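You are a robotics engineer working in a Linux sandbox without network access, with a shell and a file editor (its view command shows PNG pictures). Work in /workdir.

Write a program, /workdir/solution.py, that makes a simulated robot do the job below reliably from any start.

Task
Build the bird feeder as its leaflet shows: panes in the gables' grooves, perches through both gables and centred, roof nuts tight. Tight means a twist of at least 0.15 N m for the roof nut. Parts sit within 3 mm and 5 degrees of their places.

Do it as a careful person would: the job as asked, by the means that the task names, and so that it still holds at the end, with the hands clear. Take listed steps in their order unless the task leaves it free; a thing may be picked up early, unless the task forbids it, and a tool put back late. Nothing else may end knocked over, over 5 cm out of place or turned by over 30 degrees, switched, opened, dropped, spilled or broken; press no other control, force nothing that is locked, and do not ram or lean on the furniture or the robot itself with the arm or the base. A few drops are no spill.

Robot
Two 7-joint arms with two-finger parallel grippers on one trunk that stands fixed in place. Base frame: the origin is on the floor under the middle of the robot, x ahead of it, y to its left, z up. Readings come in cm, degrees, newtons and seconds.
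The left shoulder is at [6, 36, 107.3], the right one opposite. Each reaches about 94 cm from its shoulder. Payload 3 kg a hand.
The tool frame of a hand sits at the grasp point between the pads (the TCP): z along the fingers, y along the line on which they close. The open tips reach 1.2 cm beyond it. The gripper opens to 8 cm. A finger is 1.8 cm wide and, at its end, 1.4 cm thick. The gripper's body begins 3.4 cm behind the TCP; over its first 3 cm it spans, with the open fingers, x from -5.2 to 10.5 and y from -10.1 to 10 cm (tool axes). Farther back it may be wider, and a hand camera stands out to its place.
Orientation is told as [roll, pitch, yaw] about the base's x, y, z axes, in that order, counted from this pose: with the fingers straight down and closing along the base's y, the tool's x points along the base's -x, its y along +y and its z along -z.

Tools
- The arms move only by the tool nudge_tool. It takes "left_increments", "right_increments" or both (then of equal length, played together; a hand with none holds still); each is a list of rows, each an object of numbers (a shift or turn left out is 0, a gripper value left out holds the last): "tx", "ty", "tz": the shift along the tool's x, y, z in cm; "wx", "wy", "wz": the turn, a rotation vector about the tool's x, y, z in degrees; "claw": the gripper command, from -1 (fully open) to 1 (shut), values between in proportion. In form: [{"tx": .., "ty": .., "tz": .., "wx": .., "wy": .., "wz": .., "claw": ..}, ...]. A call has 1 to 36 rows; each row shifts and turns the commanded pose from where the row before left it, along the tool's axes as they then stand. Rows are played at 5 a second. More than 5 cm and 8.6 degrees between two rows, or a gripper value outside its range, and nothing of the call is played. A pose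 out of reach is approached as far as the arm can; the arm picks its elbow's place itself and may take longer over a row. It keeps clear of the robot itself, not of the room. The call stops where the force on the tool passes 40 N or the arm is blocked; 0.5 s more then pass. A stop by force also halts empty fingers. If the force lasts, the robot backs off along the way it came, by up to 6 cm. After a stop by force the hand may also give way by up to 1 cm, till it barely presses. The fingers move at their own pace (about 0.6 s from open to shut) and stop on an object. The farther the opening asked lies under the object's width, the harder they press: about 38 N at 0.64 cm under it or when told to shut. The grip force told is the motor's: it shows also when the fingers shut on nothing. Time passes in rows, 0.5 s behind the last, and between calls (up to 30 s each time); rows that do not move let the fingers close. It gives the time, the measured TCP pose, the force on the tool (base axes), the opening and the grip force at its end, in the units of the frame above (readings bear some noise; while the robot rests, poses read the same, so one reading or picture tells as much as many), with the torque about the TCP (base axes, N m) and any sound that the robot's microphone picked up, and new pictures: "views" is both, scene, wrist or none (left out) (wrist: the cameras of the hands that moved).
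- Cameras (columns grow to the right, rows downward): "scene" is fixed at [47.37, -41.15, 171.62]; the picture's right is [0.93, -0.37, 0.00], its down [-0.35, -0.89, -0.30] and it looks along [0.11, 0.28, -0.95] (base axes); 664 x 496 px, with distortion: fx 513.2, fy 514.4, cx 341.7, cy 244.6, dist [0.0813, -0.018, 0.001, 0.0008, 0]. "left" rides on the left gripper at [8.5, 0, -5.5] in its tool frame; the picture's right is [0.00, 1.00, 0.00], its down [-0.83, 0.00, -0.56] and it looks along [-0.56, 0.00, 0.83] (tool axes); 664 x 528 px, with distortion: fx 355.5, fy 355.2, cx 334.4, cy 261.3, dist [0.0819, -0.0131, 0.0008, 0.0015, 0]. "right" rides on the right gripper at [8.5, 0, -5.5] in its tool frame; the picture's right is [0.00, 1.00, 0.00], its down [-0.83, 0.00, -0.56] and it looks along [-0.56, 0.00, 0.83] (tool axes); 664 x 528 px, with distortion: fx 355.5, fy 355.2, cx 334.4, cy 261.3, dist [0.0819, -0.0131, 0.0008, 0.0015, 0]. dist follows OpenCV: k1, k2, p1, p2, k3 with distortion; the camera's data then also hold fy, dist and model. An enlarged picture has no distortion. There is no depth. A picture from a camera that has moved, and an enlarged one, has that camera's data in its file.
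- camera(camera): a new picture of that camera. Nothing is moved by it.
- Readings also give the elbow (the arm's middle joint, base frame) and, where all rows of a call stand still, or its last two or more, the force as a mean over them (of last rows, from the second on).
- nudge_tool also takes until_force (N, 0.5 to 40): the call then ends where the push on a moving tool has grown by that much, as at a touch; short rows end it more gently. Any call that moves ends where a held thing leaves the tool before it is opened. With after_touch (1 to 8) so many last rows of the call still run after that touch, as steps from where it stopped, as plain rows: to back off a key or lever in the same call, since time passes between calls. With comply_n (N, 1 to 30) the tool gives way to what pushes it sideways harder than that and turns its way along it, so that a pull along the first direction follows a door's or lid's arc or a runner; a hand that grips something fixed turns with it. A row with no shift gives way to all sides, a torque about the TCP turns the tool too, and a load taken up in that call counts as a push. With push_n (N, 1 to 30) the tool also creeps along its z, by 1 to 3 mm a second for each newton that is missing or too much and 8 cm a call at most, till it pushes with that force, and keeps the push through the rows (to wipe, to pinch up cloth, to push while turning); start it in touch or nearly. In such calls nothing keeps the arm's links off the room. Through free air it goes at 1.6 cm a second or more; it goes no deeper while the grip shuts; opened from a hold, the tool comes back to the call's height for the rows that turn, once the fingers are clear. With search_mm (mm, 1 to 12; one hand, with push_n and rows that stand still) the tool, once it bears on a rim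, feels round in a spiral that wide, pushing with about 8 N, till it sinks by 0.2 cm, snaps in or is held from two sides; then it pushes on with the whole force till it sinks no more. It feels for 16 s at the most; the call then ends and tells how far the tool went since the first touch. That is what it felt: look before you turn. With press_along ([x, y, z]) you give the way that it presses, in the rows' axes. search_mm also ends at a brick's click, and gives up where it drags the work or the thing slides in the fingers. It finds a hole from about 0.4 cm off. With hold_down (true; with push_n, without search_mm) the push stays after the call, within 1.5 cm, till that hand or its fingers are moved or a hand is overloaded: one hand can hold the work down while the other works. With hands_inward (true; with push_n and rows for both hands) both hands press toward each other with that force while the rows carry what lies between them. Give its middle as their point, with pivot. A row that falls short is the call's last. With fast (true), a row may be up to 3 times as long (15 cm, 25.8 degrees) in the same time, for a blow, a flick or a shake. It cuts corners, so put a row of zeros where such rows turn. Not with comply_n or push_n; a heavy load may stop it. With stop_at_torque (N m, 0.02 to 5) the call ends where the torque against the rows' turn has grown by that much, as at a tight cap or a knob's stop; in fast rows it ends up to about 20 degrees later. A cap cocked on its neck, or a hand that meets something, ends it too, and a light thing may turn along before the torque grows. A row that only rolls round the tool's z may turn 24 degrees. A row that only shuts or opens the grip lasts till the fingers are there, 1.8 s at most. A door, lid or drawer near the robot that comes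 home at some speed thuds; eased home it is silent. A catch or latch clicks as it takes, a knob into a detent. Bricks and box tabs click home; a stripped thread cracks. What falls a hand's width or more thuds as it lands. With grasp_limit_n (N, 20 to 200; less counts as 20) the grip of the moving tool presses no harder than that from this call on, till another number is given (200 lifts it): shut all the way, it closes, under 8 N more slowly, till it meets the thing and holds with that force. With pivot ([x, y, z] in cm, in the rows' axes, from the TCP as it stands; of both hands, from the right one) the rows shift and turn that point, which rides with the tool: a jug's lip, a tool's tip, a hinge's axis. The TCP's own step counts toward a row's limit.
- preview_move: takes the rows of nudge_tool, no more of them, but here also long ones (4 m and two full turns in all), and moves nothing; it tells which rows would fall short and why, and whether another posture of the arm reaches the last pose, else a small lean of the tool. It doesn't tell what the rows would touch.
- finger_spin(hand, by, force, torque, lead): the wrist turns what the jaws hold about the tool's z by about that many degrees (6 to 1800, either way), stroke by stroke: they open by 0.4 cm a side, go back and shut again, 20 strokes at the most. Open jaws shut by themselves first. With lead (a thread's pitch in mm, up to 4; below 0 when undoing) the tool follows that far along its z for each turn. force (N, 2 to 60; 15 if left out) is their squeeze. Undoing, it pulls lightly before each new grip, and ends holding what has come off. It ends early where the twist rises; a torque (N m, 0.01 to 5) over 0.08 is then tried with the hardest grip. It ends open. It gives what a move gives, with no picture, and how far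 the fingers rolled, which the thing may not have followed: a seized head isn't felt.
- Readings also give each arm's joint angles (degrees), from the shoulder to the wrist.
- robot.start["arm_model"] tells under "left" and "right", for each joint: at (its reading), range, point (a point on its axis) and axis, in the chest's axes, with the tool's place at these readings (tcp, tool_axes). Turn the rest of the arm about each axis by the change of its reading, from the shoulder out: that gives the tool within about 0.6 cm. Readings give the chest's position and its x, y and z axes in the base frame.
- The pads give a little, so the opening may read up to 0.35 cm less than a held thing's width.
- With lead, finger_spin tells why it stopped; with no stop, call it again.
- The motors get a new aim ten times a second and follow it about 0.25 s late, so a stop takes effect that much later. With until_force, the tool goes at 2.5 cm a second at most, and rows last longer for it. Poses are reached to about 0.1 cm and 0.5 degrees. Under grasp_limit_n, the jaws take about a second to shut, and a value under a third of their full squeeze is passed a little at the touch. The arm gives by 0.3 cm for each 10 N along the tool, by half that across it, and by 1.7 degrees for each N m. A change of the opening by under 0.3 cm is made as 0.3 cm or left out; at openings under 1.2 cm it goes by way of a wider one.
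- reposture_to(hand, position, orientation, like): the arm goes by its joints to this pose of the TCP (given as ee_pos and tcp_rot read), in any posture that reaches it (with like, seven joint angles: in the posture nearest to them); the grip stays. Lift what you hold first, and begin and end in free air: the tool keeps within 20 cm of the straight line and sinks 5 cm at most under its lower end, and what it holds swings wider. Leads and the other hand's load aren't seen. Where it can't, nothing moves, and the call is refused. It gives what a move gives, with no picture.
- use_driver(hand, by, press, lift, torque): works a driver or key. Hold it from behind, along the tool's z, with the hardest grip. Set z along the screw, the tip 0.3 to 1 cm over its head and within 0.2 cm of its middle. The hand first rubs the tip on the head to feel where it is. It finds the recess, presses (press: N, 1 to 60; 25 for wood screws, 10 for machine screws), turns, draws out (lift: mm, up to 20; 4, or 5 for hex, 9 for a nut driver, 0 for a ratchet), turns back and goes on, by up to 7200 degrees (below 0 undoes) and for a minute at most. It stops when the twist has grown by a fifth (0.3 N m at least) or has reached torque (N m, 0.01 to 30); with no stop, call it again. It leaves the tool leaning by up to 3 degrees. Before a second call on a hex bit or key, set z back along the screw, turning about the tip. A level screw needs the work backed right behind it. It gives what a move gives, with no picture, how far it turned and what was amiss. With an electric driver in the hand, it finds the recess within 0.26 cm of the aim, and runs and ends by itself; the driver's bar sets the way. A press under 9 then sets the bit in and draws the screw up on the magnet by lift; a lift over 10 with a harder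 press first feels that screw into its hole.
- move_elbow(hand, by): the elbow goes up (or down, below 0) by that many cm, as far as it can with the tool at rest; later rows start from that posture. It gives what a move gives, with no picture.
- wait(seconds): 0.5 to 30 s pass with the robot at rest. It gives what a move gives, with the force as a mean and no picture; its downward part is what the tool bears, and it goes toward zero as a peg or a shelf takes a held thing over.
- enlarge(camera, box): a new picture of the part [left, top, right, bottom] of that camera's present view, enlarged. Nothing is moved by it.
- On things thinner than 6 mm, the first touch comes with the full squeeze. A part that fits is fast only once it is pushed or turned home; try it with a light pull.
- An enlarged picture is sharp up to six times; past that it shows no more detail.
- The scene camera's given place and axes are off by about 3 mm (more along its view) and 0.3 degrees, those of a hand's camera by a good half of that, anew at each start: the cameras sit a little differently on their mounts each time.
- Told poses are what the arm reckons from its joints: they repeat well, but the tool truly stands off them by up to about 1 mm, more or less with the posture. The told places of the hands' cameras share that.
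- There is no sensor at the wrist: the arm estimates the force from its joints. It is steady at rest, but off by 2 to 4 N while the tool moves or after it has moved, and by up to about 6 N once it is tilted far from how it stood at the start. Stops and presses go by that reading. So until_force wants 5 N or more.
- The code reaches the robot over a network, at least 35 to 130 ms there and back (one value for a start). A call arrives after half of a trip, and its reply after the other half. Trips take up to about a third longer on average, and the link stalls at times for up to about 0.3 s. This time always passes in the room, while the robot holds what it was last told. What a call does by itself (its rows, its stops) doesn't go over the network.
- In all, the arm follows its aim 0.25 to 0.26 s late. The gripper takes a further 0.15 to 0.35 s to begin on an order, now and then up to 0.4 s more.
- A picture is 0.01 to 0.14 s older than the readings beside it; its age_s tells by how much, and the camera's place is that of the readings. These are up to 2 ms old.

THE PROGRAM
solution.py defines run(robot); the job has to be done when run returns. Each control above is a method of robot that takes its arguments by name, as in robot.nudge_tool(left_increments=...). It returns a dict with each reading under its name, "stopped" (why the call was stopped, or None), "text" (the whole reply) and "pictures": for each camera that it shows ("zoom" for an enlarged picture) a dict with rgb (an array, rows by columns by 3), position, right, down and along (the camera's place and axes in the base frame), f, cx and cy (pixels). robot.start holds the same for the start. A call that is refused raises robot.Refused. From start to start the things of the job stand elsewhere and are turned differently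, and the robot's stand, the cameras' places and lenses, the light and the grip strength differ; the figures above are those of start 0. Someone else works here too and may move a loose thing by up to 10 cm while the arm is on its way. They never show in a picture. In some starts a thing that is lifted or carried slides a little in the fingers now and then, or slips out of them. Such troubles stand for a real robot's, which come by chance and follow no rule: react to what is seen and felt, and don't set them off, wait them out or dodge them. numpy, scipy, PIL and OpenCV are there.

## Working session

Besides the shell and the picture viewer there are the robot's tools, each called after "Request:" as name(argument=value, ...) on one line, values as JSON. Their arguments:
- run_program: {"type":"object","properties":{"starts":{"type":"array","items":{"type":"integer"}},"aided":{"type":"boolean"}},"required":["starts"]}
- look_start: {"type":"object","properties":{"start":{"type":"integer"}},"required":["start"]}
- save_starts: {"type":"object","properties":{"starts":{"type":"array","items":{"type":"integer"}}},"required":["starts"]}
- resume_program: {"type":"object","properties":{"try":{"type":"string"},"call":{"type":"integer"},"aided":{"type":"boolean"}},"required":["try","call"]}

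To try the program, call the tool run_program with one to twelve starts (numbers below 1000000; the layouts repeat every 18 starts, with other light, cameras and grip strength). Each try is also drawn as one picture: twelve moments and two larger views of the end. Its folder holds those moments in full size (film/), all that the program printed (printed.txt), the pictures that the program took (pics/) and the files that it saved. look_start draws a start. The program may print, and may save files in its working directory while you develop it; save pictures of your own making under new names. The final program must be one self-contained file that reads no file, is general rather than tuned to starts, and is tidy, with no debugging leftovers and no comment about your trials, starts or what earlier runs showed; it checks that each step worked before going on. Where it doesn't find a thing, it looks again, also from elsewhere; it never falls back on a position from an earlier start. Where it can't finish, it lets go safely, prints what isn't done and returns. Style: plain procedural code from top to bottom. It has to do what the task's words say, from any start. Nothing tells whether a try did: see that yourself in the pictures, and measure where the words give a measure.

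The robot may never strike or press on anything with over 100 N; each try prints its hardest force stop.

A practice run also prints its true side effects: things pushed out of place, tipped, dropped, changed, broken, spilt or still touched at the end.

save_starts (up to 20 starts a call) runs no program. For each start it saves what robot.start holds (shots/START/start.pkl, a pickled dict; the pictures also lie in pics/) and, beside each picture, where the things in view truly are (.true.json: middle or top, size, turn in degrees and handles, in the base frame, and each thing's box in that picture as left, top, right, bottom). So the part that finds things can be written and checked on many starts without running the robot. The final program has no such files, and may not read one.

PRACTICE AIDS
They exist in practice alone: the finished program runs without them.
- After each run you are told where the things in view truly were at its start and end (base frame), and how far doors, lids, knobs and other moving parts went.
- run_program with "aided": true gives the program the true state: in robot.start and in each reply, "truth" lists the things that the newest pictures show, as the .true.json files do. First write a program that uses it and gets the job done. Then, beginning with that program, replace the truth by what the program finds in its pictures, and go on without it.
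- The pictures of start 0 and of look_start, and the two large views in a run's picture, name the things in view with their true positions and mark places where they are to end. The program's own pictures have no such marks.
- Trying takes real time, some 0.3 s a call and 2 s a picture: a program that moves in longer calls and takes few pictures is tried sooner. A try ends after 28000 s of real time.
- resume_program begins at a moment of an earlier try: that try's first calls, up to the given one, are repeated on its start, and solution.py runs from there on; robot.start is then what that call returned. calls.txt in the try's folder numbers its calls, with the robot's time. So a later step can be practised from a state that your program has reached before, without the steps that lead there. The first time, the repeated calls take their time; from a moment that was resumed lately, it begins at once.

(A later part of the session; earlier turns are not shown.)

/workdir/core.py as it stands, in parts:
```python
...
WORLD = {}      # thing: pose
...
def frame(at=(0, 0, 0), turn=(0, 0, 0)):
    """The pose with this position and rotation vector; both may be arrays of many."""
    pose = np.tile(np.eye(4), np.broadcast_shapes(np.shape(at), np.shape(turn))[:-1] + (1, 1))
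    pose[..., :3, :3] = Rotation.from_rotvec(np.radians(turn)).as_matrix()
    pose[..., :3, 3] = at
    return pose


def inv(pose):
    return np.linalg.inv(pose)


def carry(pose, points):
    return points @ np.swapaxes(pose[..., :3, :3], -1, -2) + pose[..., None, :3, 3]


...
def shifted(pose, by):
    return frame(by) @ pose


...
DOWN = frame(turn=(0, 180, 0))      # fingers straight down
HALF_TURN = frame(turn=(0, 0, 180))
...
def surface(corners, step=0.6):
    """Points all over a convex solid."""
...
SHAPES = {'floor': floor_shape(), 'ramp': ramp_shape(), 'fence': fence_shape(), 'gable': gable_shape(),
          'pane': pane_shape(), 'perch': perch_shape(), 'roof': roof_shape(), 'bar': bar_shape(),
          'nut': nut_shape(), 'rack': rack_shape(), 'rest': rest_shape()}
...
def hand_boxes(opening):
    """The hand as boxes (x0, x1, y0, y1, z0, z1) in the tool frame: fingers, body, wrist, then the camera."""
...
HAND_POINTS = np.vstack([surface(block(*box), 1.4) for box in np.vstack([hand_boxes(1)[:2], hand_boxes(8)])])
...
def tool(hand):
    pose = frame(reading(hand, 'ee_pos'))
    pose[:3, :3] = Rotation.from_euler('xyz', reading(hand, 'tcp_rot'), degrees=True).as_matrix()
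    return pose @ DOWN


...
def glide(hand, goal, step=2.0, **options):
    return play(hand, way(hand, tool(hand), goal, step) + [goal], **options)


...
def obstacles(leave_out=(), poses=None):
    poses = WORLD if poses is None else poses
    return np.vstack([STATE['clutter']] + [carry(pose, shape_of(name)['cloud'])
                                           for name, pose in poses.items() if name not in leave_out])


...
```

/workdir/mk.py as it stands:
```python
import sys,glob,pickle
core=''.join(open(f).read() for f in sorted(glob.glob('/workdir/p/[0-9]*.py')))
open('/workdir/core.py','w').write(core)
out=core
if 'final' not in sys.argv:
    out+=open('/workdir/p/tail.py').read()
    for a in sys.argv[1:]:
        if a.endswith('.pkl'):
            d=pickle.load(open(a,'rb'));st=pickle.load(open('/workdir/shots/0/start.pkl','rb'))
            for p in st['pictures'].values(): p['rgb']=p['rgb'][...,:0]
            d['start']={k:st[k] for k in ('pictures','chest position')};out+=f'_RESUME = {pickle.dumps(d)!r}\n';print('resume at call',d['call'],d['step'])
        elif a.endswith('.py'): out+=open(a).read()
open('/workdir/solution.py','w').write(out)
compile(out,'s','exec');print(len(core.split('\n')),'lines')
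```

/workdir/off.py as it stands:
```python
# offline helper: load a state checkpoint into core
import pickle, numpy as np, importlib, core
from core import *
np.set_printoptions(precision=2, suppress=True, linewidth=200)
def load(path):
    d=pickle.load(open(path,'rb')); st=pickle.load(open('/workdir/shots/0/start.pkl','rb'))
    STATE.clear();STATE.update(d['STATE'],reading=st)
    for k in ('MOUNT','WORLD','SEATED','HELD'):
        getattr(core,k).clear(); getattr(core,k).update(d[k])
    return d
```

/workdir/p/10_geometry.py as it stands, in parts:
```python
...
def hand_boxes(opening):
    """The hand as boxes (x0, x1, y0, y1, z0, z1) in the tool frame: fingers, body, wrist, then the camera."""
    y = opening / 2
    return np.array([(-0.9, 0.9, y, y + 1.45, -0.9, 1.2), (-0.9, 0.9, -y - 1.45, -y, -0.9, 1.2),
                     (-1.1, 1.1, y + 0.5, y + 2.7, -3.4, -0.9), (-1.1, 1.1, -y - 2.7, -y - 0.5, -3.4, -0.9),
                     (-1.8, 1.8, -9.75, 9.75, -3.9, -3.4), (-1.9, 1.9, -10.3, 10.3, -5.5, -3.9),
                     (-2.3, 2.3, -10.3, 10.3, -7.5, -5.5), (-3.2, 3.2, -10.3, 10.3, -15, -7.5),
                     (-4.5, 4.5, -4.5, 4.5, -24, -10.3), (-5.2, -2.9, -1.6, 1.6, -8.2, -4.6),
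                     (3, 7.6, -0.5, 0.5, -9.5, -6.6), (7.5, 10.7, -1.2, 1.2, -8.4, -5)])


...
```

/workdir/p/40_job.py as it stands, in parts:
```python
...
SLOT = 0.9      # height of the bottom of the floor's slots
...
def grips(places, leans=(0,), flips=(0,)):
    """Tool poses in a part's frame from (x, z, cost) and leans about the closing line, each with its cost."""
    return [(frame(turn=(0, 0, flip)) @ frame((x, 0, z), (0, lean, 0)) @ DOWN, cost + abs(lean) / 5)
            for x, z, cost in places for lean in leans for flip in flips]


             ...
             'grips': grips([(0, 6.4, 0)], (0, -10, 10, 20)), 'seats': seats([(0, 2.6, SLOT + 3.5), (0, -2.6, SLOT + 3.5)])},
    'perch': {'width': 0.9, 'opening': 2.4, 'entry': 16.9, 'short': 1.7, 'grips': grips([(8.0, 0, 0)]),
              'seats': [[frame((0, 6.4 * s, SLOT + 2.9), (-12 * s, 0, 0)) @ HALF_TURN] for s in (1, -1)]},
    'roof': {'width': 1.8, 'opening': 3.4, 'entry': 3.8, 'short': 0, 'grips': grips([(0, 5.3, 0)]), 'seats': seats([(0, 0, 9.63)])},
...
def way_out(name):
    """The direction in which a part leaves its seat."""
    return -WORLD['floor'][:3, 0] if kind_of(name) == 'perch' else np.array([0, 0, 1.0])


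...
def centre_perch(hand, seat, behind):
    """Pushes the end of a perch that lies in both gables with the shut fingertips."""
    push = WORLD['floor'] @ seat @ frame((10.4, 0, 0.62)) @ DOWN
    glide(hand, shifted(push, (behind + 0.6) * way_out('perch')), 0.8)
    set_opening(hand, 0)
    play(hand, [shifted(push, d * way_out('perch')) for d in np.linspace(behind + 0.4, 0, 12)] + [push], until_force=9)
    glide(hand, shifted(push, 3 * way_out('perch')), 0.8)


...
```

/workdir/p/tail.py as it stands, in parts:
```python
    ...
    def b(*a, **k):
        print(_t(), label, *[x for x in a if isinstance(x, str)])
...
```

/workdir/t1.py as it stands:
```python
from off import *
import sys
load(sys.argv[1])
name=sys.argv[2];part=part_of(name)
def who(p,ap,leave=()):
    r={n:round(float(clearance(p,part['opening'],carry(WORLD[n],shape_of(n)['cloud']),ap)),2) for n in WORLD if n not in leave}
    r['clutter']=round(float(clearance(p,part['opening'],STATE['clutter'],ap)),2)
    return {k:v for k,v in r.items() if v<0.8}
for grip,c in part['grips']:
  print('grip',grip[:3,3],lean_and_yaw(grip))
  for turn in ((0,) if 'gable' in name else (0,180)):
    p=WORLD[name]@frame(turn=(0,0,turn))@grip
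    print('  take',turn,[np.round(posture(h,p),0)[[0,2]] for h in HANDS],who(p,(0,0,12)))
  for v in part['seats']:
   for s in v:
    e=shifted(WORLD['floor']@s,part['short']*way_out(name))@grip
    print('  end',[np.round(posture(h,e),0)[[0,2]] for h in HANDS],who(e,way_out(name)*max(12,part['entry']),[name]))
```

```bash
cd /workdir && python - <<'EOF'
s=open('p/10_geometry.py').read()
s=s.replace('''                     (-4.5, 4.5, -4.5, 4.5, -24, -10.3), (-5.2, -2.9, -1.6, 1.6, -8.2, -4.6),
''','''                     (-4.5, 4.5, -3.2, 3.2, -24, -10.3), (-5.2, -2.9, -1.6, 1.6, -8.2, -4.6),
''')
open('p/10_geometry.py','w').write(s)
EOF
python mk.py runs/011_start19/state_fence1.pkl; tail -3 runs/011_start19/calls.txt;  python t1.py runs/011_start19/state_fence1.pkl 'fence 1' | head -7; for n in 'gable 1' 'pane 1' 'perch 1' roof bar 'nut 1'; do echo $n; python t1.py runs/011_start19/state_fence1.pkl "$n" | head -8; done
```

```text
resume at call 70 fence 1
1190 lines
68 174.2 s nudge_tool
69 177.2 s nudge_tool
70 177.3 s enlarge
grip [0.  0.  3.8] (array([ 0., -0.,  0.]), np.float64(0.0))
  take 0 [array([ 46., 104.]), array([ 59., -32.])] {'pane 1': 0.2}
  take 180 [array([ 46., -76.]), array([  59., -212.])] {'pane 1': 0.2}
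  end [array([61., 41.]), array([50., 27.])] {'ramp': 0.5}
  end [array([  61., -139.]), array([  50., -153.])] {'ramp': 0.5}
  end [array([67., 47.]), array([47., 18.])] {'ramp': 0.6}
  end [array([  67., -133.]), array([  47., -162.])] {'ramp': 0.6}
gable 1
grip [-3.9  0.   9.2] (array([ 0., -0.,  0.]), np.float64(0.0))
  take 0 [array([ 64., 103.]), array([ 67., -45.])] {}
  end [array([ 71., 133.]), array([ 53., -73.])] {'floor': 0.51}
  end [array([ 56., -44.]), array([ 43., 120.])] {'floor': 0.51}
grip [ 3.9 -0.   9.2] (array([0., 0., 0.]), np.float64(180.0))
  take 0 [array([ 63., -83.]), array([  73., -221.])] {}
  end [array([ 66., -52.]), array([ 56., 114.])] {'floor': 0.51}
  end [array([  62., -220.]), array([ 40., -68.])] {'floor': 0.51}
pane 1
grip [0.  0.  6.4] (array([ 0., -0.,  0.]), np.float64(0.0))
  take 0 [array([ 54., 102.]), array([ 64., -38.])] {'gable 1': -0.78}
  take 180 [array([ 54., -78.]), array([  64., -218.])] {'gable 1': -0.78}
  end [array([62., 43.]), array([49., 25.])] {'floor': 0.72}
  end [array([  62., -137.]), array([  49., -155.])] {'floor': 0.72}
  end [array([65., 45.]), array([47., 20.])] {'floor': 0.72}
  end [array([  65., -135.]), array([  47., -160.])] {'floor': 0.72}
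grip [0.  0.  6.4] (array([  0., -10.,   0.]), np.float64(0.0))
perch 1
grip [8. 0. 0.] (array([ 0., -0.,  0.]), np.float64(0.0))
  take 0 [array([ 90., -34.]), array([46., 80.])] {'rest': 0.5, 'perch 1': 0.76, 'perch 2': 0.48}
  take 180 [array([  78., -220.]), array([ 46., -83.])] {'rest': 0.5, 'perch 1': 0.76, 'perch 2': 0.48}
  end [array([  51., -157.]), array([  46., -128.])] {'floor': 0.79}
  end [array([  66., -121.]), array([  38., -206.])] {}
roof
grip [0.  0.  5.3] (array([ 0., -0.,  0.]), np.float64(0.0))
  take 0 [array([  92., -221.]), array([ 61., -94.])] {'roof': 0.75}
  take 180 [array([ 92., -41.]), array([61., 86.])] {'roof': 0.75}
  end [array([64., 44.]), array([48., 23.])] {}
  end [array([  64., -136.]), array([  48., -157.])] {}
bar
grip [0.   0.   1.38] (array([ 0., -0.,  0.]), np.float64(0.0))
  take 0 [array([ 95., -35.]), array([53., 78.])] {'roof': 0.6, 'bar': 0.79}
  take 180 [array([  95., -215.]), array([  53., -102.])] {'roof': 0.6, 'bar': 0.79}
  end [array([64., 44.]), array([48., 23.])] {}
  end [array([  64., -136.]), array([  48., -157.])] {}
nut 1
grip [0.  0.  1.9] (array([ 0., -0.,  0.]), np.float64(0.0))
  take 0 [array([79., 60.]), array([37., -4.])] {}
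  take 180 [array([  79., -120.]), array([  37., -184.])] {}
  end [array([67., 87.]), array([ 52., -24.])] {}
  end [array([ 67., -93.]), array([  52., -204.])] {}
  end [array([61., 92.]), array([ 44., -20.])] {}
  end [array([ 61., -88.]), array([  44., -200.])] {}
```

Request:
resume_program(try="011_start19", call=70)

```text
start 19: the program ran to its end; ended at 450 s after 121 calls; force stops 0; side effects: none; picture: runs/012_start19/film.png
truly, at the start (base frame, cm): feeder floor middle [68.6, -11.9, 82.3], turned 175.0 degrees; gable middle [72.0, 7.4, 80.6], turned -13.0 degrees; seed fence middle [53.7, 11.6, 76.2], turned -103.0 degrees; window pane middle [62.2, 9.7, 78.1], turned -103.0 degrees; perch middle [54.4, -39.1, 75.6], turned -92.0 degrees; gable middle [77.8, 6.1, 80.6], turned -13.0 degrees; seed fence middle [57.8, 10.7, 76.2], turned -103.0 degrees; window pane middle [66.7, 8.6, 78.1], turned -103.0 degrees; perch middle [58.6, -39.3, 75.6], turned -92.0 degrees; seed ramp middle [63.9, -35.1, 75.0], turned -90.0 degrees; roof middle [75.4, -36.7, 76.6], turned -87.0 degrees; hanger bar middle [53.7, -11.2, 76.0], turned -109.0 degrees; roof nut middle [76.7, -21.2, 74.9], turned 7.0 degrees; roof nut middle [49.9, -39.2, 74.9], turned -13.0 degrees; board rack middle [65.8, 8.8, 75.5], turned -103.0 degrees; dowel rest middle [56.5, -39.2, 74.8], turned -92.0 degrees
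truly, at the end (base frame, cm): feeder floor middle [58.1, -14.2, 82.3], turned 180.0 degrees; gable middle [51.3, -14.3, 80.8], turned 180.0 degrees; seed fence middle [58.1, -18.9, 76.4], turned 0.0 degrees; window pane middle [58.0, -11.7, 81.9], turned 0.0 degrees; perch middle [54.4, -39.1, 75.6], turned -92.0 degrees; gable middle [64.9, -14.3, 80.8], turned 0.0 degrees; seed fence middle [58.1, -9.7, 76.4], turned 0.0 degrees; window pane middle [58.1, -16.9, 81.9], turned 0.0 degrees; perch middle [58.6, -39.3, 75.6], turned -92.0 degrees; seed ramp middle [58.1, -14.3, 77.0], turned 0.0 degrees; roof middle [75.4, -36.7, 76.6], turned -87.0 degrees; hanger bar middle [65.0, -48.9, 76.0], turned 90.0 degrees; roof nut middle [76.7, -21.2, 74.9], turned 7.0 degrees; roof nut middle [49.9, -39.2, 74.9], turned -13.0 degrees; dowel rest middle [56.5, -39.2, 74.8], turned -92.0 degrees; apricot jam jar middle [58.5, -58.0, 77.3], turned -86.0 degrees

[356s c151]   fit13 gable 2 q0.92 d[ 0.01 -0.03  0.05] [0.05 0.05 0.1 ] | floor q0.91 d[ 0.01  0.09 -0.02] [ 0.05  0.01 -0.03] sway 0.07/0.03
[356s c151]   seat gable 2 [-0.08 -0.02  0.07] [0.04 0.09 0.13]
[356s c151] == install pane 1
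[356s c151] take pane 1 left cost 0.7 grip [0.  0.  6.4] lean/yaw [-0.  0.  0.] -103.0 stretch/q7 [ 53.6 -78.2]
[363s c154]   fit14 pane 1 q0.79 d[-0.01 -0.01 -0.01] [-0.03  0.    0.7 ] sway 0.00/0.00
[376s c161]   took pane 1 gap 0.28 21.3
[386s c165]   fit15 pane 1 q0.67 d[ 0.15  0.02 -0.04] [-0.48  0.01 -0.11] | floor q0.83 d[ 0.   -0.14  0.03] [-0.08  0.11  0.01] sway 0.01/0.03 0.02/0.09
[397s c168]   ! nudge_tool stopped in row 27 (left hand): the force on the tool changed by as much as was asked; the commanded pose now lies on the row's line, as far along as the tool got []
[397s c168]   slid: left 0.01 F [0.1, -0.8, 0.8] off [-0.06 -0.08  0.01] q7 50.4 pred 42
[401s c171]   fit16 pane 1 q0.91 d[-0.   -0.01 -0.03] [-0.63  0.08  0.02] | floor q0.82 d[-0.01 -0.03  0.  ] [ 0.01 -0.04 -0.04] sway 0.02/0.06
[401s c171]   seat pane 1 [ 0.01  0.02 -0.04] [-0.64  0.12  0.06]
[401s c171] == install pane 2
[401s c171] take pane 2 left cost 0.7 grip [0.  0.  6.4] lean/yaw [-0.  0.  0.] -103.0 stretch/q7 [ 58.1 -79.1]
[411s c174]   fit17 pane 2 q0.81 d[0.23 0.01 0.02] [-0.16 -0.01  0.86] sway 0.00/0.03
[422s c180]   took pane 2 gap 0.28 21.0
[432s c184]   fit18 pane 2 q0.82 d[-0.04  0.01 -0.05] [-0.37  0.1  -0.26] | floor q0.78 d[-0.   -0.02  0.  ] [-0.14  0.    0.01] sway 0.00/0.02 0.03/0.07
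[445s c188]   slid: left 0.03 F [-0.3, 1.4, 6.0] off [ 0.04 -0.01  0.03] q7 53.7 pred 45
[450s c191]   fit19 pane 2 q0.94 d[-0.    0.01 -0.04] [-0.24  0.04 -0.01] | floor q0.69 d[ 0.02 -0.03 -0.  ] [ 0.04 -0.03 -0.01] sway 0.01/0.06
[450s c191]   seat pane 2 [-0.02  0.04 -0.04] [-0.28  0.06 -0.  ]
[450s c191] == install perch 1
Traceback (most recent call last):
  File "solution.py", line 1251, in run
    _run(robot) if not _RESUME else _resume(robot)
                                    ~~~~~~~^^^^^^^
  File "solution.py", line 1260, in _resume
    assemble(STEPS[STEPS.index(d['step']):])
    ~~~~~~~~^^^^^^^^^^^^^^^^^^^^^^^^^^^^^^^^
  File "solution.py", line 1174, in assemble
    install(name)
    ~~~~~~~^^^^^^
  File "solution.py", line 1203, in g
    r = f(*a, **k)
  File "solution.py", line 1146, in install
    raise Trouble(f'the {kind_of(name)} cannot be reached')
<run_path>.Trouble: the perch cannot be reached

cpu 20 end [450s c191]
```

```bash
cd /workdir && grep -E "slid|seat|take|took" runs/012_start19/printed.txt | cut -c1-150 | head -24; python t1.py runs/012_start19/state_perch1.pkl 'perch 1'
```

```text
[177s c70] take fence 1 left cost 4.2 grip [0.  0.  3.8] lean/yaw [-0.  0.  0.] -103.0 stretch/q7 [ 45.5 -76.4]
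[195s c78]   took fence 1 gap 0.5 20.9
[216s c86]   slid: left -0.09 F [-0.9, 1.1, 5.4] off [ 0.   -0.   -0.09] q7 55.9 pred 47
[221s c89]   seat fence 1 [-0.01 -0.03 -0.05] [ 0.3  -0.03  0.12]
[221s c89] take fence 2 left cost 4.8 grip [0.  0.  3.8] lean/yaw [-0.  0.  0.] -103.0 stretch/q7 [ 49.5 -77.3]
[239s c97]   took fence 2 gap 0.53 21.0
[258s c105]   slid: left -0.09 F [0.3, 0.5, 2.6] off [ 0.04 -0.03 -0.09] q7 52.0 pred 42
[264s c108]   seat fence 2 [ 0.05 -0.09 -0.05] [0.16 0.01 0.05]
[264s c108] take gable 1 left cost 1.6 grip [3.9 0.  9.2] lean/yaw [-0.  0.  0.] 77.0 stretch/q7 [62.7 97. ]
[281s c116]   took gable 1 gap 1.18 21.3
[302s c124]   slid: left 0.04 F [-0.5, -0.1, 1.9] off [-0.02  0.01  0.05] q7 -24.6 pred -40
[306s c127]   seat gable 1 [0.09 0.02 0.09] [-0.03 -0.32  0.03]
[306s c127] take gable 2 left cost 1.8 grip [ 3.9 -0.   9.2] lean/yaw [-0.  0.  0.] -103.0 stretch/q7 [ 68.6 -83.5]
[324s c135]   took gable 2 gap 1.18 20.8
[351s c148]   slid: left 0.01 F [-1.9, 0.9, 5.8] off [-0.05 -0.04  0.02] q7 -39.4 pred -52
[356s c151]   seat gable 2 [-0.08 -0.02  0.07] [0.04 0.09 0.13]
[356s c151] take pane 1 left cost 0.7 grip [0.  0.  6.4] lean/yaw [-0.  0.  0.] -103.0 stretch/q7 [ 53.6 -78.2]
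[376s c161]   took pane 1 gap 0.28 21.3
[397s c168]   slid: left 0.01 F [0.1, -0.8, 0.8] off [-0.06 -0.08  0.01] q7 50.4 pred 42
[401s c171]   seat pane 1 [ 0.01  0.02 -0.04] [-0.64  0.12  0.06]
[401s c171] take pane 2 left cost 0.7 grip [0.  0.  6.4] lean/yaw [-0.  0.  0.] -103.0 stretch/q7 [ 58.1 -79.1]
[422s c180]   took pane 2 gap 0.28 21.0
[445s c188]   slid: left 0.03 F [-0.3, 1.4, 6.0] off [ 0.04 -0.01  0.03] q7 53.7 pred 45
[450s c191]   seat pane 2 [-0.02  0.04 -0.04] [-0.28  0.06 -0.  ]
grip [8. 0. 0.] (array([ 0., -0.,  0.]), np.float64(0.0))
  take 0 [array([ 90., -34.]), array([46., 80.])] {'rest': 0.5, 'perch 1': 0.76, 'perch 2': 0.48}
  take 180 [array([  78., -220.]), array([ 46., -83.])] {'rest': 0.5, 'perch 1': 0.76, 'perch 2': 0.48}
  end [array([  51., -157.]), array([  46., -128.])] {'gable 1': -0.14, 'floor': 0.79}
  end [array([  66., -121.]), array([  38., -206.])] {'gable 1': -0.14}
```

View /workdir/runs/012_start19/fit018.jpg

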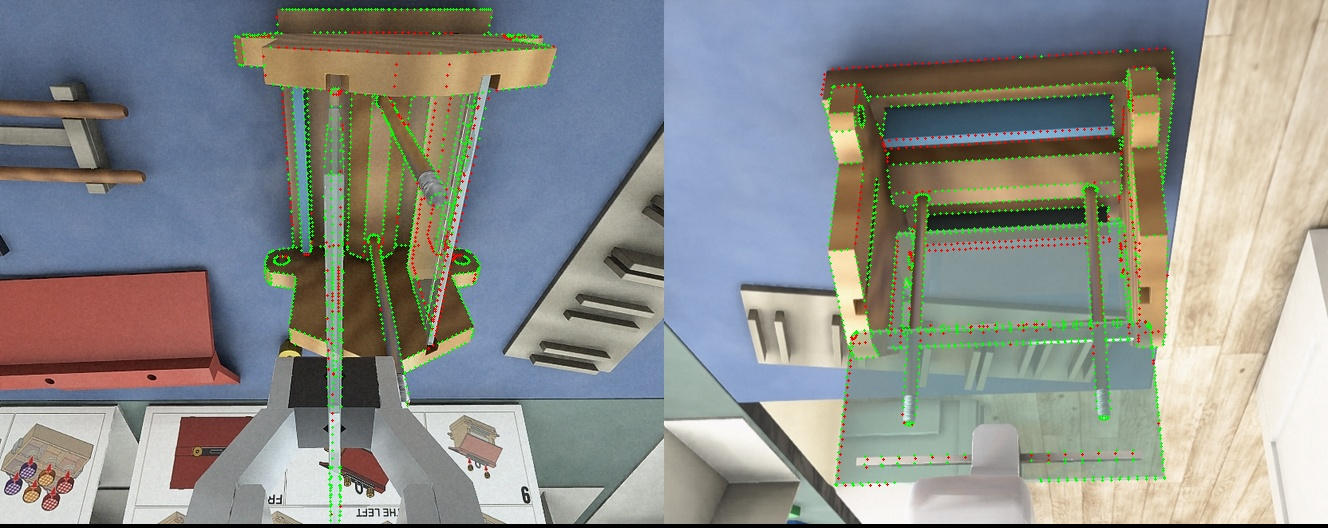

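```bash
cd /workdir && cat > t2.py <<'EOF'
from off import *
load('runs/012_start19/state_perch1.pkl')
pts=np.vstack([carry(WORLD[n],surface(s,0.2)) for n in ['gable 1'] for s in [SHAPES['gable']['corners'][:12]]]+[obstacles(['perch 1'])])
for roll in (0,8,12,16,20):
  for x in (9.7,10.0,10.2,10.4):
    for z in (0,0.62):
      e=WORLD['floor']@frame((0,6.4,3.8),(-roll,0,0))@HALF_TURN@frame((x,0,z))@DOWN
      local=carry(inv(e),pts)
      r=[np.maximum(b[::2]-local,local-b[1::2]).max(axis=1).min() for b in hand_boxes(2.4)]
      low=carry(e,HAND_POINTS)[:,2].min()-74
      print(roll,x,z,np.round(r,2),round(low,2))
EOF
python t2.py
```

```text
0 9.7 0 [ 0.6   1.4   1.2   1.2   0.5   0.4  -0.   -0.9   1.69  5.2   0.7   2.75] 2.61
0 9.7 0.62 [ 1.22  1.4   1.2   1.2   0.5   0.4  -0.   -0.88  2.1   5.2   0.7   2.75] 3.23
0 10.0 0 [ 0.6   1.7   1.5   1.5   0.8   0.7   0.3  -0.6   1.69  5.5   0.7   2.75] 2.61
0 10.0 0.62 [ 1.22  1.7   1.5   1.5   0.8   0.7   0.3  -0.6   2.1   5.5   0.7   2.75] 3.23
0 10.2 0 [ 0.8   1.9   1.7   1.7   1.    0.9   0.5  -0.4   1.69  5.7   0.7   2.75] 2.61
0 10.2 0.62 [ 1.22  1.9   1.7   1.7   1.    0.9   0.5  -0.4   2.1   5.7   0.7   2.75] 3.23
0 10.4 0 [ 1.    1.9   1.9   1.9   1.2   1.1   0.7  -0.2   1.69  5.9   0.7   2.75] 2.61
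0 10.4 0.62 [ 1.22  1.9   1.9   1.9   1.2   1.1   0.7  -0.2   2.1   5.9   0.7   2.75] 3.23
8 9.7 0 [ 0.76  1.4   1.2   1.2   0.5   0.4  -0.   -0.63  2.59  5.2   1.45  3.08] 1.86
8 9.7 0.62 [ 1.3   1.4   1.2   1.2   0.5   0.4  -0.   -0.01  3.05  5.2   1.52  3.17] 2.48
8 10.0 0 [ 0.76  1.58  1.5   1.5   0.8   0.7   0.3  -0.6   2.59  5.5   1.45  3.08] 1.86
8 10.0 0.62 [ 1.3   1.64  1.5   1.5   0.8   0.7   0.3  -0.01  3.05  5.5   1.52  3.17] 2.48
8 10.2 0 [ 0.8   1.58  1.7   1.7   1.    0.9   0.5  -0.4   2.59  5.7   1.45  3.08] 1.86
8 10.2 0.62 [ 1.3   1.64  1.7   1.7   1.    0.9   0.5  -0.01  3.05  5.7   1.52  3.17] 2.48
8 10.4 0 [ 1.    1.58  1.9   1.9   1.2   1.1   0.7  -0.2   2.59  5.9   1.45  3.08] 1.86
8 10.4 0.62 [ 1.3   1.64  1.9   1.9   1.2   1.1   0.7  -0.01  3.05  5.9   1.52  3.17] 2.48
12 9.7 0 [ 0.79  1.4   1.2   1.2   0.5   0.4  -0.   -0.14  3.    5.2   1.77  3.24] 1.5
12 9.7 0.62 [ 1.33  1.4   1.2   1.2   0.5   0.4  -0.    0.48  3.49  5.2   1.87  3.35] 2.11
12 10.0 0 [ 0.89  1.41  1.5   1.5   0.8   0.7   0.3  -0.14  3.    5.5   1.77  3.24] 1.5
12 10.0 0.62 [1.33 1.51 1.5  1.5  0.8  0.7  0.3  0.48 3.49 5.5  1.87 3.35] 2.11
12 10.2 0 [ 0.89  1.41  1.7   1.7   1.    0.9   0.5  -0.14  3.    5.7   1.77  3.24] 1.5
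12 10.2 0.62 [1.33 1.51 1.7  1.7  1.   0.9  0.5  0.48 3.49 5.7  1.87 3.35] 2.11
12 10.4 0 [ 1.    1.41  1.9   1.9   1.2   1.1   0.7  -0.14  3.    5.9   1.77  3.24] 1.5
12 10.4 0.62 [1.33 1.51 1.9  1.9  1.2  1.1  0.7  0.48 3.49 5.9  1.87 3.3 ] 2.11
16 9.7 0 [ 0.81  1.24  1.2   1.2   0.5   0.4  -0.    0.39  3.45  5.2   2.05  3.43] 1.15
16 9.7 0.62 [ 1.34  1.38  1.2   1.2   0.5   0.4  -0.    1.01  3.97  5.2   2.2   3.54] 1.75
16 10.0 0 [1.02 1.25 1.5  1.5  0.8  0.7  0.3  0.39 3.45 5.5  2.05 3.43] 1.15
16 10.0 0.62 [1.34 1.38 1.5  1.5  0.8  0.7  0.3  1.01 3.97 5.5  2.2  3.54] 1.75
16 10.2 0 [1.02 1.25 1.7  1.7  1.   0.9  0.5  0.39 3.45 5.7  2.05 3.43] 1.15
16 10.2 0.62 [1.34 1.38 1.7  1.7  1.   0.9  0.5  1.01 3.97 5.7  2.2  3.5 ] 1.75
16 10.4 0 [1.02 1.25 1.9  1.9  1.2  1.1  0.7  0.39 3.45 5.9  2.05 3.3 ] 1.15
16 10.4 0.62 [1.34 1.38 1.9  1.9  1.2  1.1  0.7  1.01 3.97 5.9  2.2  3.3 ] 1.75
20 9.7 0 [ 0.85  1.16  1.2   1.2   0.5   0.4  -0.    0.96  3.93  5.2   2.33  3.64] 0.82
20 9.7 0.62 [1.35 1.35 1.2  1.2  0.5  0.4  0.   1.58 4.49 5.2  2.5  3.74] 1.4
20 10.0 0 [1.09 1.16 1.5  1.5  0.8  0.7  0.3  0.96 3.93 5.5  2.33 3.64] 0.82
20 10.0 0.62 [1.35 1.35 1.5  1.5  0.8  0.7  0.3  1.58 4.49 5.5  2.5  3.7 ] 1.4
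20 10.2 0 [1.16 1.16 1.7  1.7  1.   0.9  0.5  0.96 3.93 5.7  2.33 3.5 ] 0.82
20 10.2 0.62 [1.35 1.35 1.7  1.7  1.   0.9  0.5  1.58 4.49 5.7  2.5  3.5 ] 1.4
20 10.4 0 [1.16 1.16 1.9  1.9  1.2  1.1  0.7  0.96 3.93 5.9  2.33 3.3 ] 0.82
20 10.4 0.62 [1.35 1.35 1.9  1.9  1.2  1.1  0.7  1.58 4.49 5.9  2.5  3.3 ] 1.4
```

```bash
cd /workdir && python - <<'EOF'
s=open('p/40_job.py').read()
s=s.replace("""'short': 1.7, 'grips': grips([(8.0, 0, 0)]),
              'seats': [[frame((0, 6.4 * s, SLOT + 2.9), (-12 * s, 0, 0)) @ HALF_TURN] for s in (1, -1)]},""",
"""'short': 2.6, 'grips': grips([(8.3, 0, 0)]),
              'seats': [[frame((0, 6.4 * s, SLOT + 2.9), (-roll * s, 0, 0)) @ HALF_TURN for roll in (0, 8, 16)]
                        for s in (1, -1)]},""")
s=s.replace("push = WORLD['floor'] @ seat @ frame((10.4, 0, 0.62)) @ DOWN","push = WORLD['floor'] @ seat @ frame((10.54, 0, 0.62), (0, 8, 0)) @ DOWN")
s=s.replace("""    glide(hand, shifted(push, (behind + 0.6) * way_out('perch')), 0.8)
""","""    glide(hand, shifted(tool(hand), 2.8 * way_out('perch')), 0.8)
    glide(hand, shifted(push, (behind + 0.6) * way_out('perch')), 0.8)
""")
open('p/40_job.py','w').write(s)
EOF
python mk.py runs/012_start19/state_perch1.pkl;python t1.py runs/012_start19/state_perch1.pkl 'perch 1'
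```

```text
resume at call 191 perch 1
1192 lines
grip [8.3 0.  0. ] (array([ 0., -0.,  0.]), np.float64(0.0))
  take 0 [array([ 91., -34.]), array([46., 79.])] {'perch 1': 0.76, 'perch 2': 0.48}
  take 180 [array([  77., -220.]), array([ 46., -83.])] {'perch 1': 0.76, 'perch 2': 0.48}
  end [array([  52., -133.]), array([  42., -145.])] {'gable 1': 0.0}
  end [array([  50., -147.]), array([  44., -132.])] {'gable 1': 0.3}
  end [array([  50., -170.]), array([  46., -124.])] {'gable 1': 0.39}
  end [array([  62., -126.]), array([  36., -159.])] {'gable 1': -0.0}
  end [array([  64., -121.]), array([  37., -193.])] {'gable 1': 0.3}
  end [array([  67., -119.]), array([  38., -219.])] {'gable 1': 0.39}
```

Request:
resume_program(try="012_start19", call=191)

```text
start 19: the program ran to its end; ended at 912 s after 176 calls; force stops 0; side effects: none; picture: runs/013_start19/film.png
truly, at the start (base frame, cm): feeder floor middle [68.6, -11.9, 82.3], turned 175.0 degrees; gable middle [72.0, 7.4, 80.6], turned -13.0 degrees; seed fence middle [53.7, 11.6, 76.2], turned -103.0 degrees; window pane middle [62.2, 9.7, 78.1], turned -103.0 degrees; perch middle [54.4, -39.1, 75.6], turned -92.0 degrees; gable middle [77.8, 6.1, 80.6], turned -13.0 degrees; seed fence middle [57.8, 10.7, 76.2], turned -103.0 degrees; window pane middle [66.7, 8.6, 78.1], turned -103.0 degrees; perch middle [58.6, -39.3, 75.6], turned -92.0 degrees; seed ramp middle [63.9, -35.1, 75.0], turned -90.0 degrees; roof middle [75.4, -36.7, 76.6], turned -87.0 degrees; hanger bar middle [53.7, -11.2, 76.0], turned -109.0 degrees; roof nut middle [76.7, -21.2, 74.9], turned 7.0 degrees; roof nut middle [49.9, -39.2, 74.9], turned -13.0 degrees; board rack middle [65.8,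 8.8, 75.5], turned -103.0 degrees; dowel rest middle [56.5, -39.2, 74.8], turned -92.0 degrees
truly, at the end (base frame, cm): feeder floor middle [57.9, -13.9, 82.3], turned -180.0 degrees; gable middle [51.1, -13.9, 80.8], turned -180.0 degrees; seed fence middle [57.8, -18.5, 76.4], turned 0.0 degrees; window pane middle [57.8, -11.4, 81.9], turned 0.0 degrees; perch middle [57.8, -20.3, 77.7], turned 0.0 degrees; gable middle [64.7, -13.9, 80.8], turned 0.0 degrees; seed fence middle [57.8, -9.3, 76.4], turned 0.0 degrees; window pane middle [57.8, -16.6, 81.9], turned 0.0 degrees; perch middle [57.9, -7.5, 77.7], turned 0.0 degrees; seed ramp middle [57.8, -13.9, 77.0], turned 0.0 degrees; roof middle [57.9, -13.9, 86.2], turned -180.0 degrees; hanger bar middle [57.9, -13.8, 90.8], turned 180.0 degrees; roof nut middle [53.5, -13.9, 90.9], turned 29.0 degrees; roof nut middle [62.3, -13.8, 91.0], turned 30.0 degrees; apricot jam jar middle [58.5, -58.0, 77.3], turned -86.0 degrees; strawberry jam jar middle [58.5, -66.7, 77.3], turned -96.0 degrees
ot: [-0.1, -25.6, -84.6]
left_force: [-0.6, 0.0, 1.1]
left_mean force: [-0.56, -0.01, 1.0]
left_wrist_torque: [-0.11, 0.07, -0.04]
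left_finger_gap: 7.97
left_grasp_force: 0.0
left_joint angles: [23.7, -1.0, -2.9, 128.9, 33.2, 45.2, -86.2]
left_el ... .2]
left_elbow: [13.2, 33.3, 138.99]
right_ee_pos: [62.27, -14.26, 92.18]
right_tcp_rot: [-0.3, 1.7, 44.9]
right_force: [-1.7, -1.9, 1.2]
right_mean force: [-1.72, -1.82, 1.18]
right_wrist_torque: [0.21, -0.18, -0.01]
right_finger_gap: 3.28
right_grasp_force: 0.0
right_joint angles: [34.9, 21.1, -14.3, 113.7, 5.6, 47.3, -27.3]
right_elbow: [22.61, -26.89, 133.9]
chest position: [-0.01, -0.01, 107.28]
chest axes: [[1.0, 0.0, 0.0], [0.0, 1.0, 0.0], [0.0, 0.0, 1.0]]
fingers rolled: 720.0
strokes: 6
[822s c347]   fit19 nut 1 q0.78 d[-0.08  0.   -0.48] [ 0.06 -0.64  0.  ] | floor q0.86 d[-0.04 -0.1   0.01] [-0.05 -0.04  0.04] sway 0.03/0.07
[822s c347]   seat nut 1 [ 0.02  0.03 -0.5 ] [ 0.12 -0.64 -0.03]
[822s c347] == install nut 2
[822s c347] take nut 2 right cost 0.4 grip [0.  0.  1.9] lean/yaw [0. 0. 0.] 25.0 stretch/q7 [ 64.1 -13.4]
[829s c350]   fit20 nut 2 q0.90 d[0.27 0.09 0.04] [-0.   -0.01 -0.01] sway 0.00/0.00
[837s c354]   took nut 2 gap 2.09 21.3
[846s c358]   fit21 nut 2 q0.87 d[ 0.01 -0.02  0.03] [ 0.03 -0.55 -0.  ] | floor q0.87 d[ 0.03  0.01 -0.03] [ 0.06 -0.01 -0.15] sway 0.01/0.03 0.06/0.11
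[853s c361]   slid: left -0.26 F [-1.9, -1.5, 1.8] off [ 0.01 -0.01 -0.26] q7 -20.7 pred -19
t: 901.0
left_ee_pos: [55.73, 11.96, 103.57]
left_tcp_rot: [0.0, -25.7, -84.7]
left_force: [-0.4, -1.5, 0.2]
left_mean force: [-0.36, -1.56, 0.22]
left_wrist_torque: [0.16, 0.14, 0.04]
left_finger_gap: 7.97
left_grasp_force: 0.1
left_joint angles: [24.7, -1.2, -3.7, 129.2, 33.2, 45.1, -86.1]
left_el ...  -86.1]
left_elbow: [13.09, 33.29, 139.1]
right_ee_pos: [53.41, -13.87, 92.13]
right_tcp_rot: [-0.8, 0.6, 44.6]
right_force: [0.2, -0.9, 1.2]
right_mean force: [0.13, -0.88, 1.27]
right_wrist_torque: [0.19, -0.2, 0.03]
right_finger_gap: 3.29
right_grasp_force: 0.0
right_joint angles: [19.1, 8.7, 6.1, 132.0, -2.9, 39.8, -17.2]
right_elbow: [17.91, -30.98, 137.31]
chest position: [-0.01, -0.01, 107.28]
chest axes: [[1.0, 0.0, 0.0], [0.0, 1.0, 0.0], [0.0, 0.0, 1.0]]
fingers rolled: 720.0
strokes: 6
[904s c365]   fit22 nut 2 q0.81 d[-0.01  0.01 -0.63] [ 0.07 -0.49  0.  ] | floor q0.90 d[0.   0.31 0.01] [-0.03  0.05  0.37] sway 0.04/0.06
[904s c365]   seat nut 2 [-0.22 -0.18 -0.65] [ 0.05 -0.55 -0.37]
cpu 32 end [912s c367]
```

```bash
cd /workdir && grep -E "^\[" runs/013_start19/printed.txt | cut -c1-200 | head -62; grep -n -A3 -B8 "^t: 8" runs/013_start19/printed.txt | cut -c1-250 | head -20
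```

```text
[450s c191] == install perch 1
[450s c191] take perch 1 right cost 3.3 grip [8.3 0.  0. ] lean/yaw [-0. -0. -0.] 88.0 stretch/q7 [ 45.6 -82.8]
[457s c194]   fit1 perch 1 q1.00 d[-0.25  0.04 -0.  ] [-0.  0.  0.] sway 0.00/0.00
[470s c201]   took perch 1 gap 0.79 21.2
[483s c207]   fit2 perch 1 q0.89 d[ 0.08 -0.02 -0.14] [0.   0.19 0.03] | floor q0.80 d[0.01 0.13 0.03] [0.2  0.04 0.05] sway 0.01/0.01 0.04/0.02 0.19/0.13
[500s c212]   slid: left -0.00 F [-1.6, -1.1, 0.8] off [ 2.6   0.07 -0.01] q7 -109.2 pred -124
[514s c220]   fit3 perch 1 q0.96 d[-0.03  0.01 -0.16] [ 0.    0.29 -0.19] | floor q0.80 d[-0.    0.02  0.01] [ 0.02  0.   -0.03] sway 0.03/0.01
[514s c220]   seat perch 1 [-0.03  0.03 -0.18] [ 0.02  0.3  -0.16]
[514s c220] == install perch 2
[514s c220] take perch 2 right cost 4.4 grip [8.3 0.  0. ] lean/yaw [-0. -0. -0.] 88.0 stretch/q7 [ 41.5 -82.2]
[525s c223]   fit4 perch 2 q1.00 d[-0.26  0.04 -0.01] [ 0. -0.  0.] sway 0.00/0.00
[538s c230]   took perch 2 gap 0.79 21.1
[550s c236]   fit5 perch 2 q0.95 d[ 0.09 -0.03 -0.15] [ 0.   -0.    0.02] | floor q0.79 d[ 0.   -0.05  0.01] [ 0.06  0.02 -0.01] sway 0.01/0.01 0.07/0.06 0.10/0.10
[567s c241]   slid: left 0.04 F [-2.5, -0.7, -0.2] off [ 2.64 -0.03  0.11] q7 -184.2 pred -194
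[580s c249]   fit6 perch 2 q0.44 d[-0.03  0.03  0.65] [ 0.   -0.01  0.01] | floor q0.77 d[-0.    0.11 -0.03] [-0.04 -0.03  0.14] sway 0.04/0.08
[580s c249]   seat perch 2 [-0.02  0.14  0.7 ] [-0.04 -0.02 -0.14]
[580s c249] == install roof
[580s c249] take roof right cost 0.0 grip [0.  0.  5.3] lean/yaw [-0. -0. -0.] 93.0 stretch/q7 [ 61.  -93.8]
[590s c252]   fit7 roof q1.00 d[ 0.3  -0.09  0.12] [-0.06  0.04 -0.01] sway 0.01/0.01
[602s c259]   took roof gap 1.78 20.6
[615s c265]   fit8 roof q0.78 d[-0.03 -0.01  0.02] [ 0.01  0.18 -0.1 ] | floor q0.81 d[-0.07 -0.03  0.05] [ 0.06 -0.   -0.15] sway 0.01/0.03 0.04/0.09 0.17/0.13
[625s c269]   ! nudge_tool stopped in row 12 (right hand): the force on the tool changed by as much as was asked; the commanded pose now lies on the row's line, as far along as the tool got []
[625s c269]   slid: left 1.95 F [-0.8, -1.6, -1.9] off [0.09 0.04 1.95] q7 16.9 pred 23
[634s c276]   fit9 roof q0.81 d[-0.07 -0.   -0.02] [0.22 5.4  0.15] | floor q0.80 d[-0.09  0.04  0.  ] [ 0.02 -0.02 -0.05] sway 0.01/0.02 0.10/0.10 0.23/0.11
[645s c283]   fit10 roof q0.77 d[ 0.   -0.01 -0.01] [-0.08 -0.04 -0.  ] | floor q0.81 d[-0.01 -0.01 -0.01] [-0.   -0.02 -0.02] sway 0.01/0.02 0.10/0.13 0.20/0.08
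[652s c285]   ! nudge_tool stopped in row 11 (right hand): the force on the tool changed by as much as was asked; the commanded pose now lies on the row's line, as far along as the tool got []
[652s c285]   slid: left 2.37 F [0.3, -0.5, 1.6] off [-0.01 -0.    2.37] q7 20.3 pred 26
[661s c292]   fit11 roof q0.74 d[ 0.01  0.   -0.  ] [ 0.09 -0.24  0.12] | floor q0.81 d[ 0.03 -0.01  0.01] [-0.   -0.01  0.07] sway 0.01/0.02 0.08/0.08 0.18/0.06
[673s c296]   slid: left -0.09 F [-1.3, -3.9, 6.1] off [ 0.06 -0.   -0.09] q7 18.7 pred 26
[679s c300]   fit12 roof q0.84 d[ 0.11 -0.06 -0.14] [-0.45 -0.01 -0.04] | floor q0.90 d[ 0.05  0.05 -0.04] [-0.15  0.01  0.06] sway 0.14/0.13
[679s c300]   seat roof [ 0.05 -0.13 -0.1 ] [-0.31 -0.02 -0.09]
[679s c300] == install bar
[679s c300] take bar right cost 0.3 grip [0.   0.   1.38] lean/yaw [-0. -0. -0.] -90.0 stretch/q7 [52.8 78.1]
[688s c303]   fit13 bar q0.99 d[-0.07 -0.   -0.02] [-0.   -0.01  0.09] sway 0.00/0.00
[698s c308]   took bar gap 1.54 20.6
[707s c312]   fit14 bar q0.97 d[-0.02 -0.03 -0.04] [ 0.03 -0.08 -0.09] | floor q0.84 d[ 0.02 -0.11 -0.05] [-0.15  0.02 -0.16] sway 0.01/0.01 0.15/0.17
[714s c314]   ! nudge_tool stopped in row 11 (right hand): the force on the tool changed by as much as was asked; the commanded pose now lies on the row's line, as far along as the tool got []
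[714s c314]   slid: left 0.38 F [-2.2, -2.8, 1.3] off [-0.04  0.    0.38] q7 17.7 pred 23
[718s c318]   fit15 bar q0.95 d[ 0.01  0.01 -0.  ] [0.04 0.39 0.04] | floor q0.85 d[-0.04  0.01 -0.02] [-0.07  0.01  0.01] sway 0.00/0.02 0.11/0.16
[728s c322]   ! nudge_tool stopped in row 13 (right hand): the force on the tool changed by as much as was asked; the commanded pose now lies on the row's line, as far along as the tool got []
[728s c322]   slid: left 0.19 F [-1.9, -2.5, 1.6] off [0.04 0.01 0.19] q7 17.6 pred 23
[731s c325]   fit16 bar q0.91 d[0.1  0.   0.16] [-0.12 -2.44 -0.16] | floor q0.93 d[ 0.03 -0.02 -0.02] [-0.11  0.02  0.09] sway 0.04/0.12
[731s c325]   seat bar [0.07 0.   0.19] [-0.01 -2.46 -0.25]
[731s c325] == install nut 1
[731s c325] take nut 1 right cost 0.1 grip [0.  0.  1.9] lean/yaw [-0.  0.  0.] -0.0 stretch/q7 [36.9 -4.1]
[740s c328]   fit17 nut 1 q0.88 d[-0.13 -0.03  0.02] [ 0.   -0.01 -0.03] sway 0.00/0.00
[752s c335]   took nut 1 gap 2.09 20.8
[762s c339]   fit18 nut 1 q0.87 d[ 0.04 -0.01  0.03] [-0.07 -0.76 -0.  ] | floor q0.82 d[-0.07  0.03  0.02] [ 0.03  0.03 -0.11] sway 0.01/0.03 0.09/0.13
[770s c343]   slid: left -0.20 F [0.7, -1.8, 0.6] off [-0.04 -0.03 -0.2 ] q7 -29.5 pred -23
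[822s c347]   fit19 nut 1 q0.78 d[-0.08  0.   -0.48] [ 0.06 -0.64  0.  ] | floor q0.86 d[-0.04 -0.1   0.01] [-0.05 -0.04  0.04] sway 0.03/0.07
[822s c347]   seat nut 1 [ 0.02  0.03 -0.5 ] [ 0.12 -0.64 -0.03]
[822s c347] == install nut 2
[822s c347] take nut 2 right cost 0.4 grip [0.  0.  1.9] lean/yaw [0. 0. 0.] 25.0 stretch/q7 [ 64.1 -13.4]
[829s c350]   fit20 nut 2 q0.90 d[0.27 0.09 0.04] [-0.   -0.01 -0.01] sway 0.00/0.00
[837s c354]   took nut 2 gap 2.09 21.3
[846s c358]   fit21 nut 2 q0.87 d[ 0.01 -0.02  0.03] [ 0.03 -0.55 -0.  ] | floor q0.87 d[ 0.03  0.01 -0.03] [ 0.06 -0.01 -0.15] sway 0.01/0.03 0.06/0.11
[853s c361]   slid: left -0.26 F [-1.9, -1.5, 1.8] off [ 0.01 -0.01 -0.26] q7 -20.7 pred -19
[904s c365]   fit22 nut 2 q0.81 d[-0.01  0.01 -0.63] [ 0.07 -0.49  0.  ] | floor q0.90 d[0.   0.31 0.01] [-0.03  0.05  0.37] sway 0.04/0.06
[904s c365]   seat nut 2 [-0.22 -0.18 -0.65] [ 0.05 -0.55 -0.37]
42-[731s c325]   fit16 bar q0.91 d[0.1  0.   0.16] [-0.12 -2.44 -0.16] | floor q0.93 d[ 0.03 -0.02 -0.02] [-0.11  0.02  0.09] sway 0.04/0.12
43-[731s c325]   seat bar [0.07 0.   0.19] [-0.01 -2.46 -0.25]
44-[731s c325] == install nut 1
45-[731s c325] take nut 1 right cost 0.1 grip [0.  0.  1.9] lean/yaw [-0.  0.  0.] -0.0 stretch/q7 [36.9 -4.1]
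46-[740s c328]   fit17 nut 1 q0.88 d[-0.13 -0.03  0.02] [ 0.   -0.01 -0.03] sway 0.00/0.00
47-[752s c335]   took nut 1 gap 2.09 20.8
48-[762s c339]   fit18 nut 1 q0.87 d[ 0.04 -0.01  0.03] [-0.07 -0.76 -0.  ] | floor q0.82 d[-0.07  0.03  0.02] [ 0.03  0.03 -0.11] sway 0.01/0.03 0.09/0.13
49-[770s c343]   slid: left -0.20 F [0.7, -1.8, 0.6] off [-0.04 -0.03 -0.2 ] q7 -29.5 pred -23
50:t: 818.8
51-left_ee_pos: [55.88, 12.13, 103.5]
52-left_tcp_rot: [-0.1, -25.6, -84.6]
53-left_force: [-0.6, 0.0, 1.1]
```

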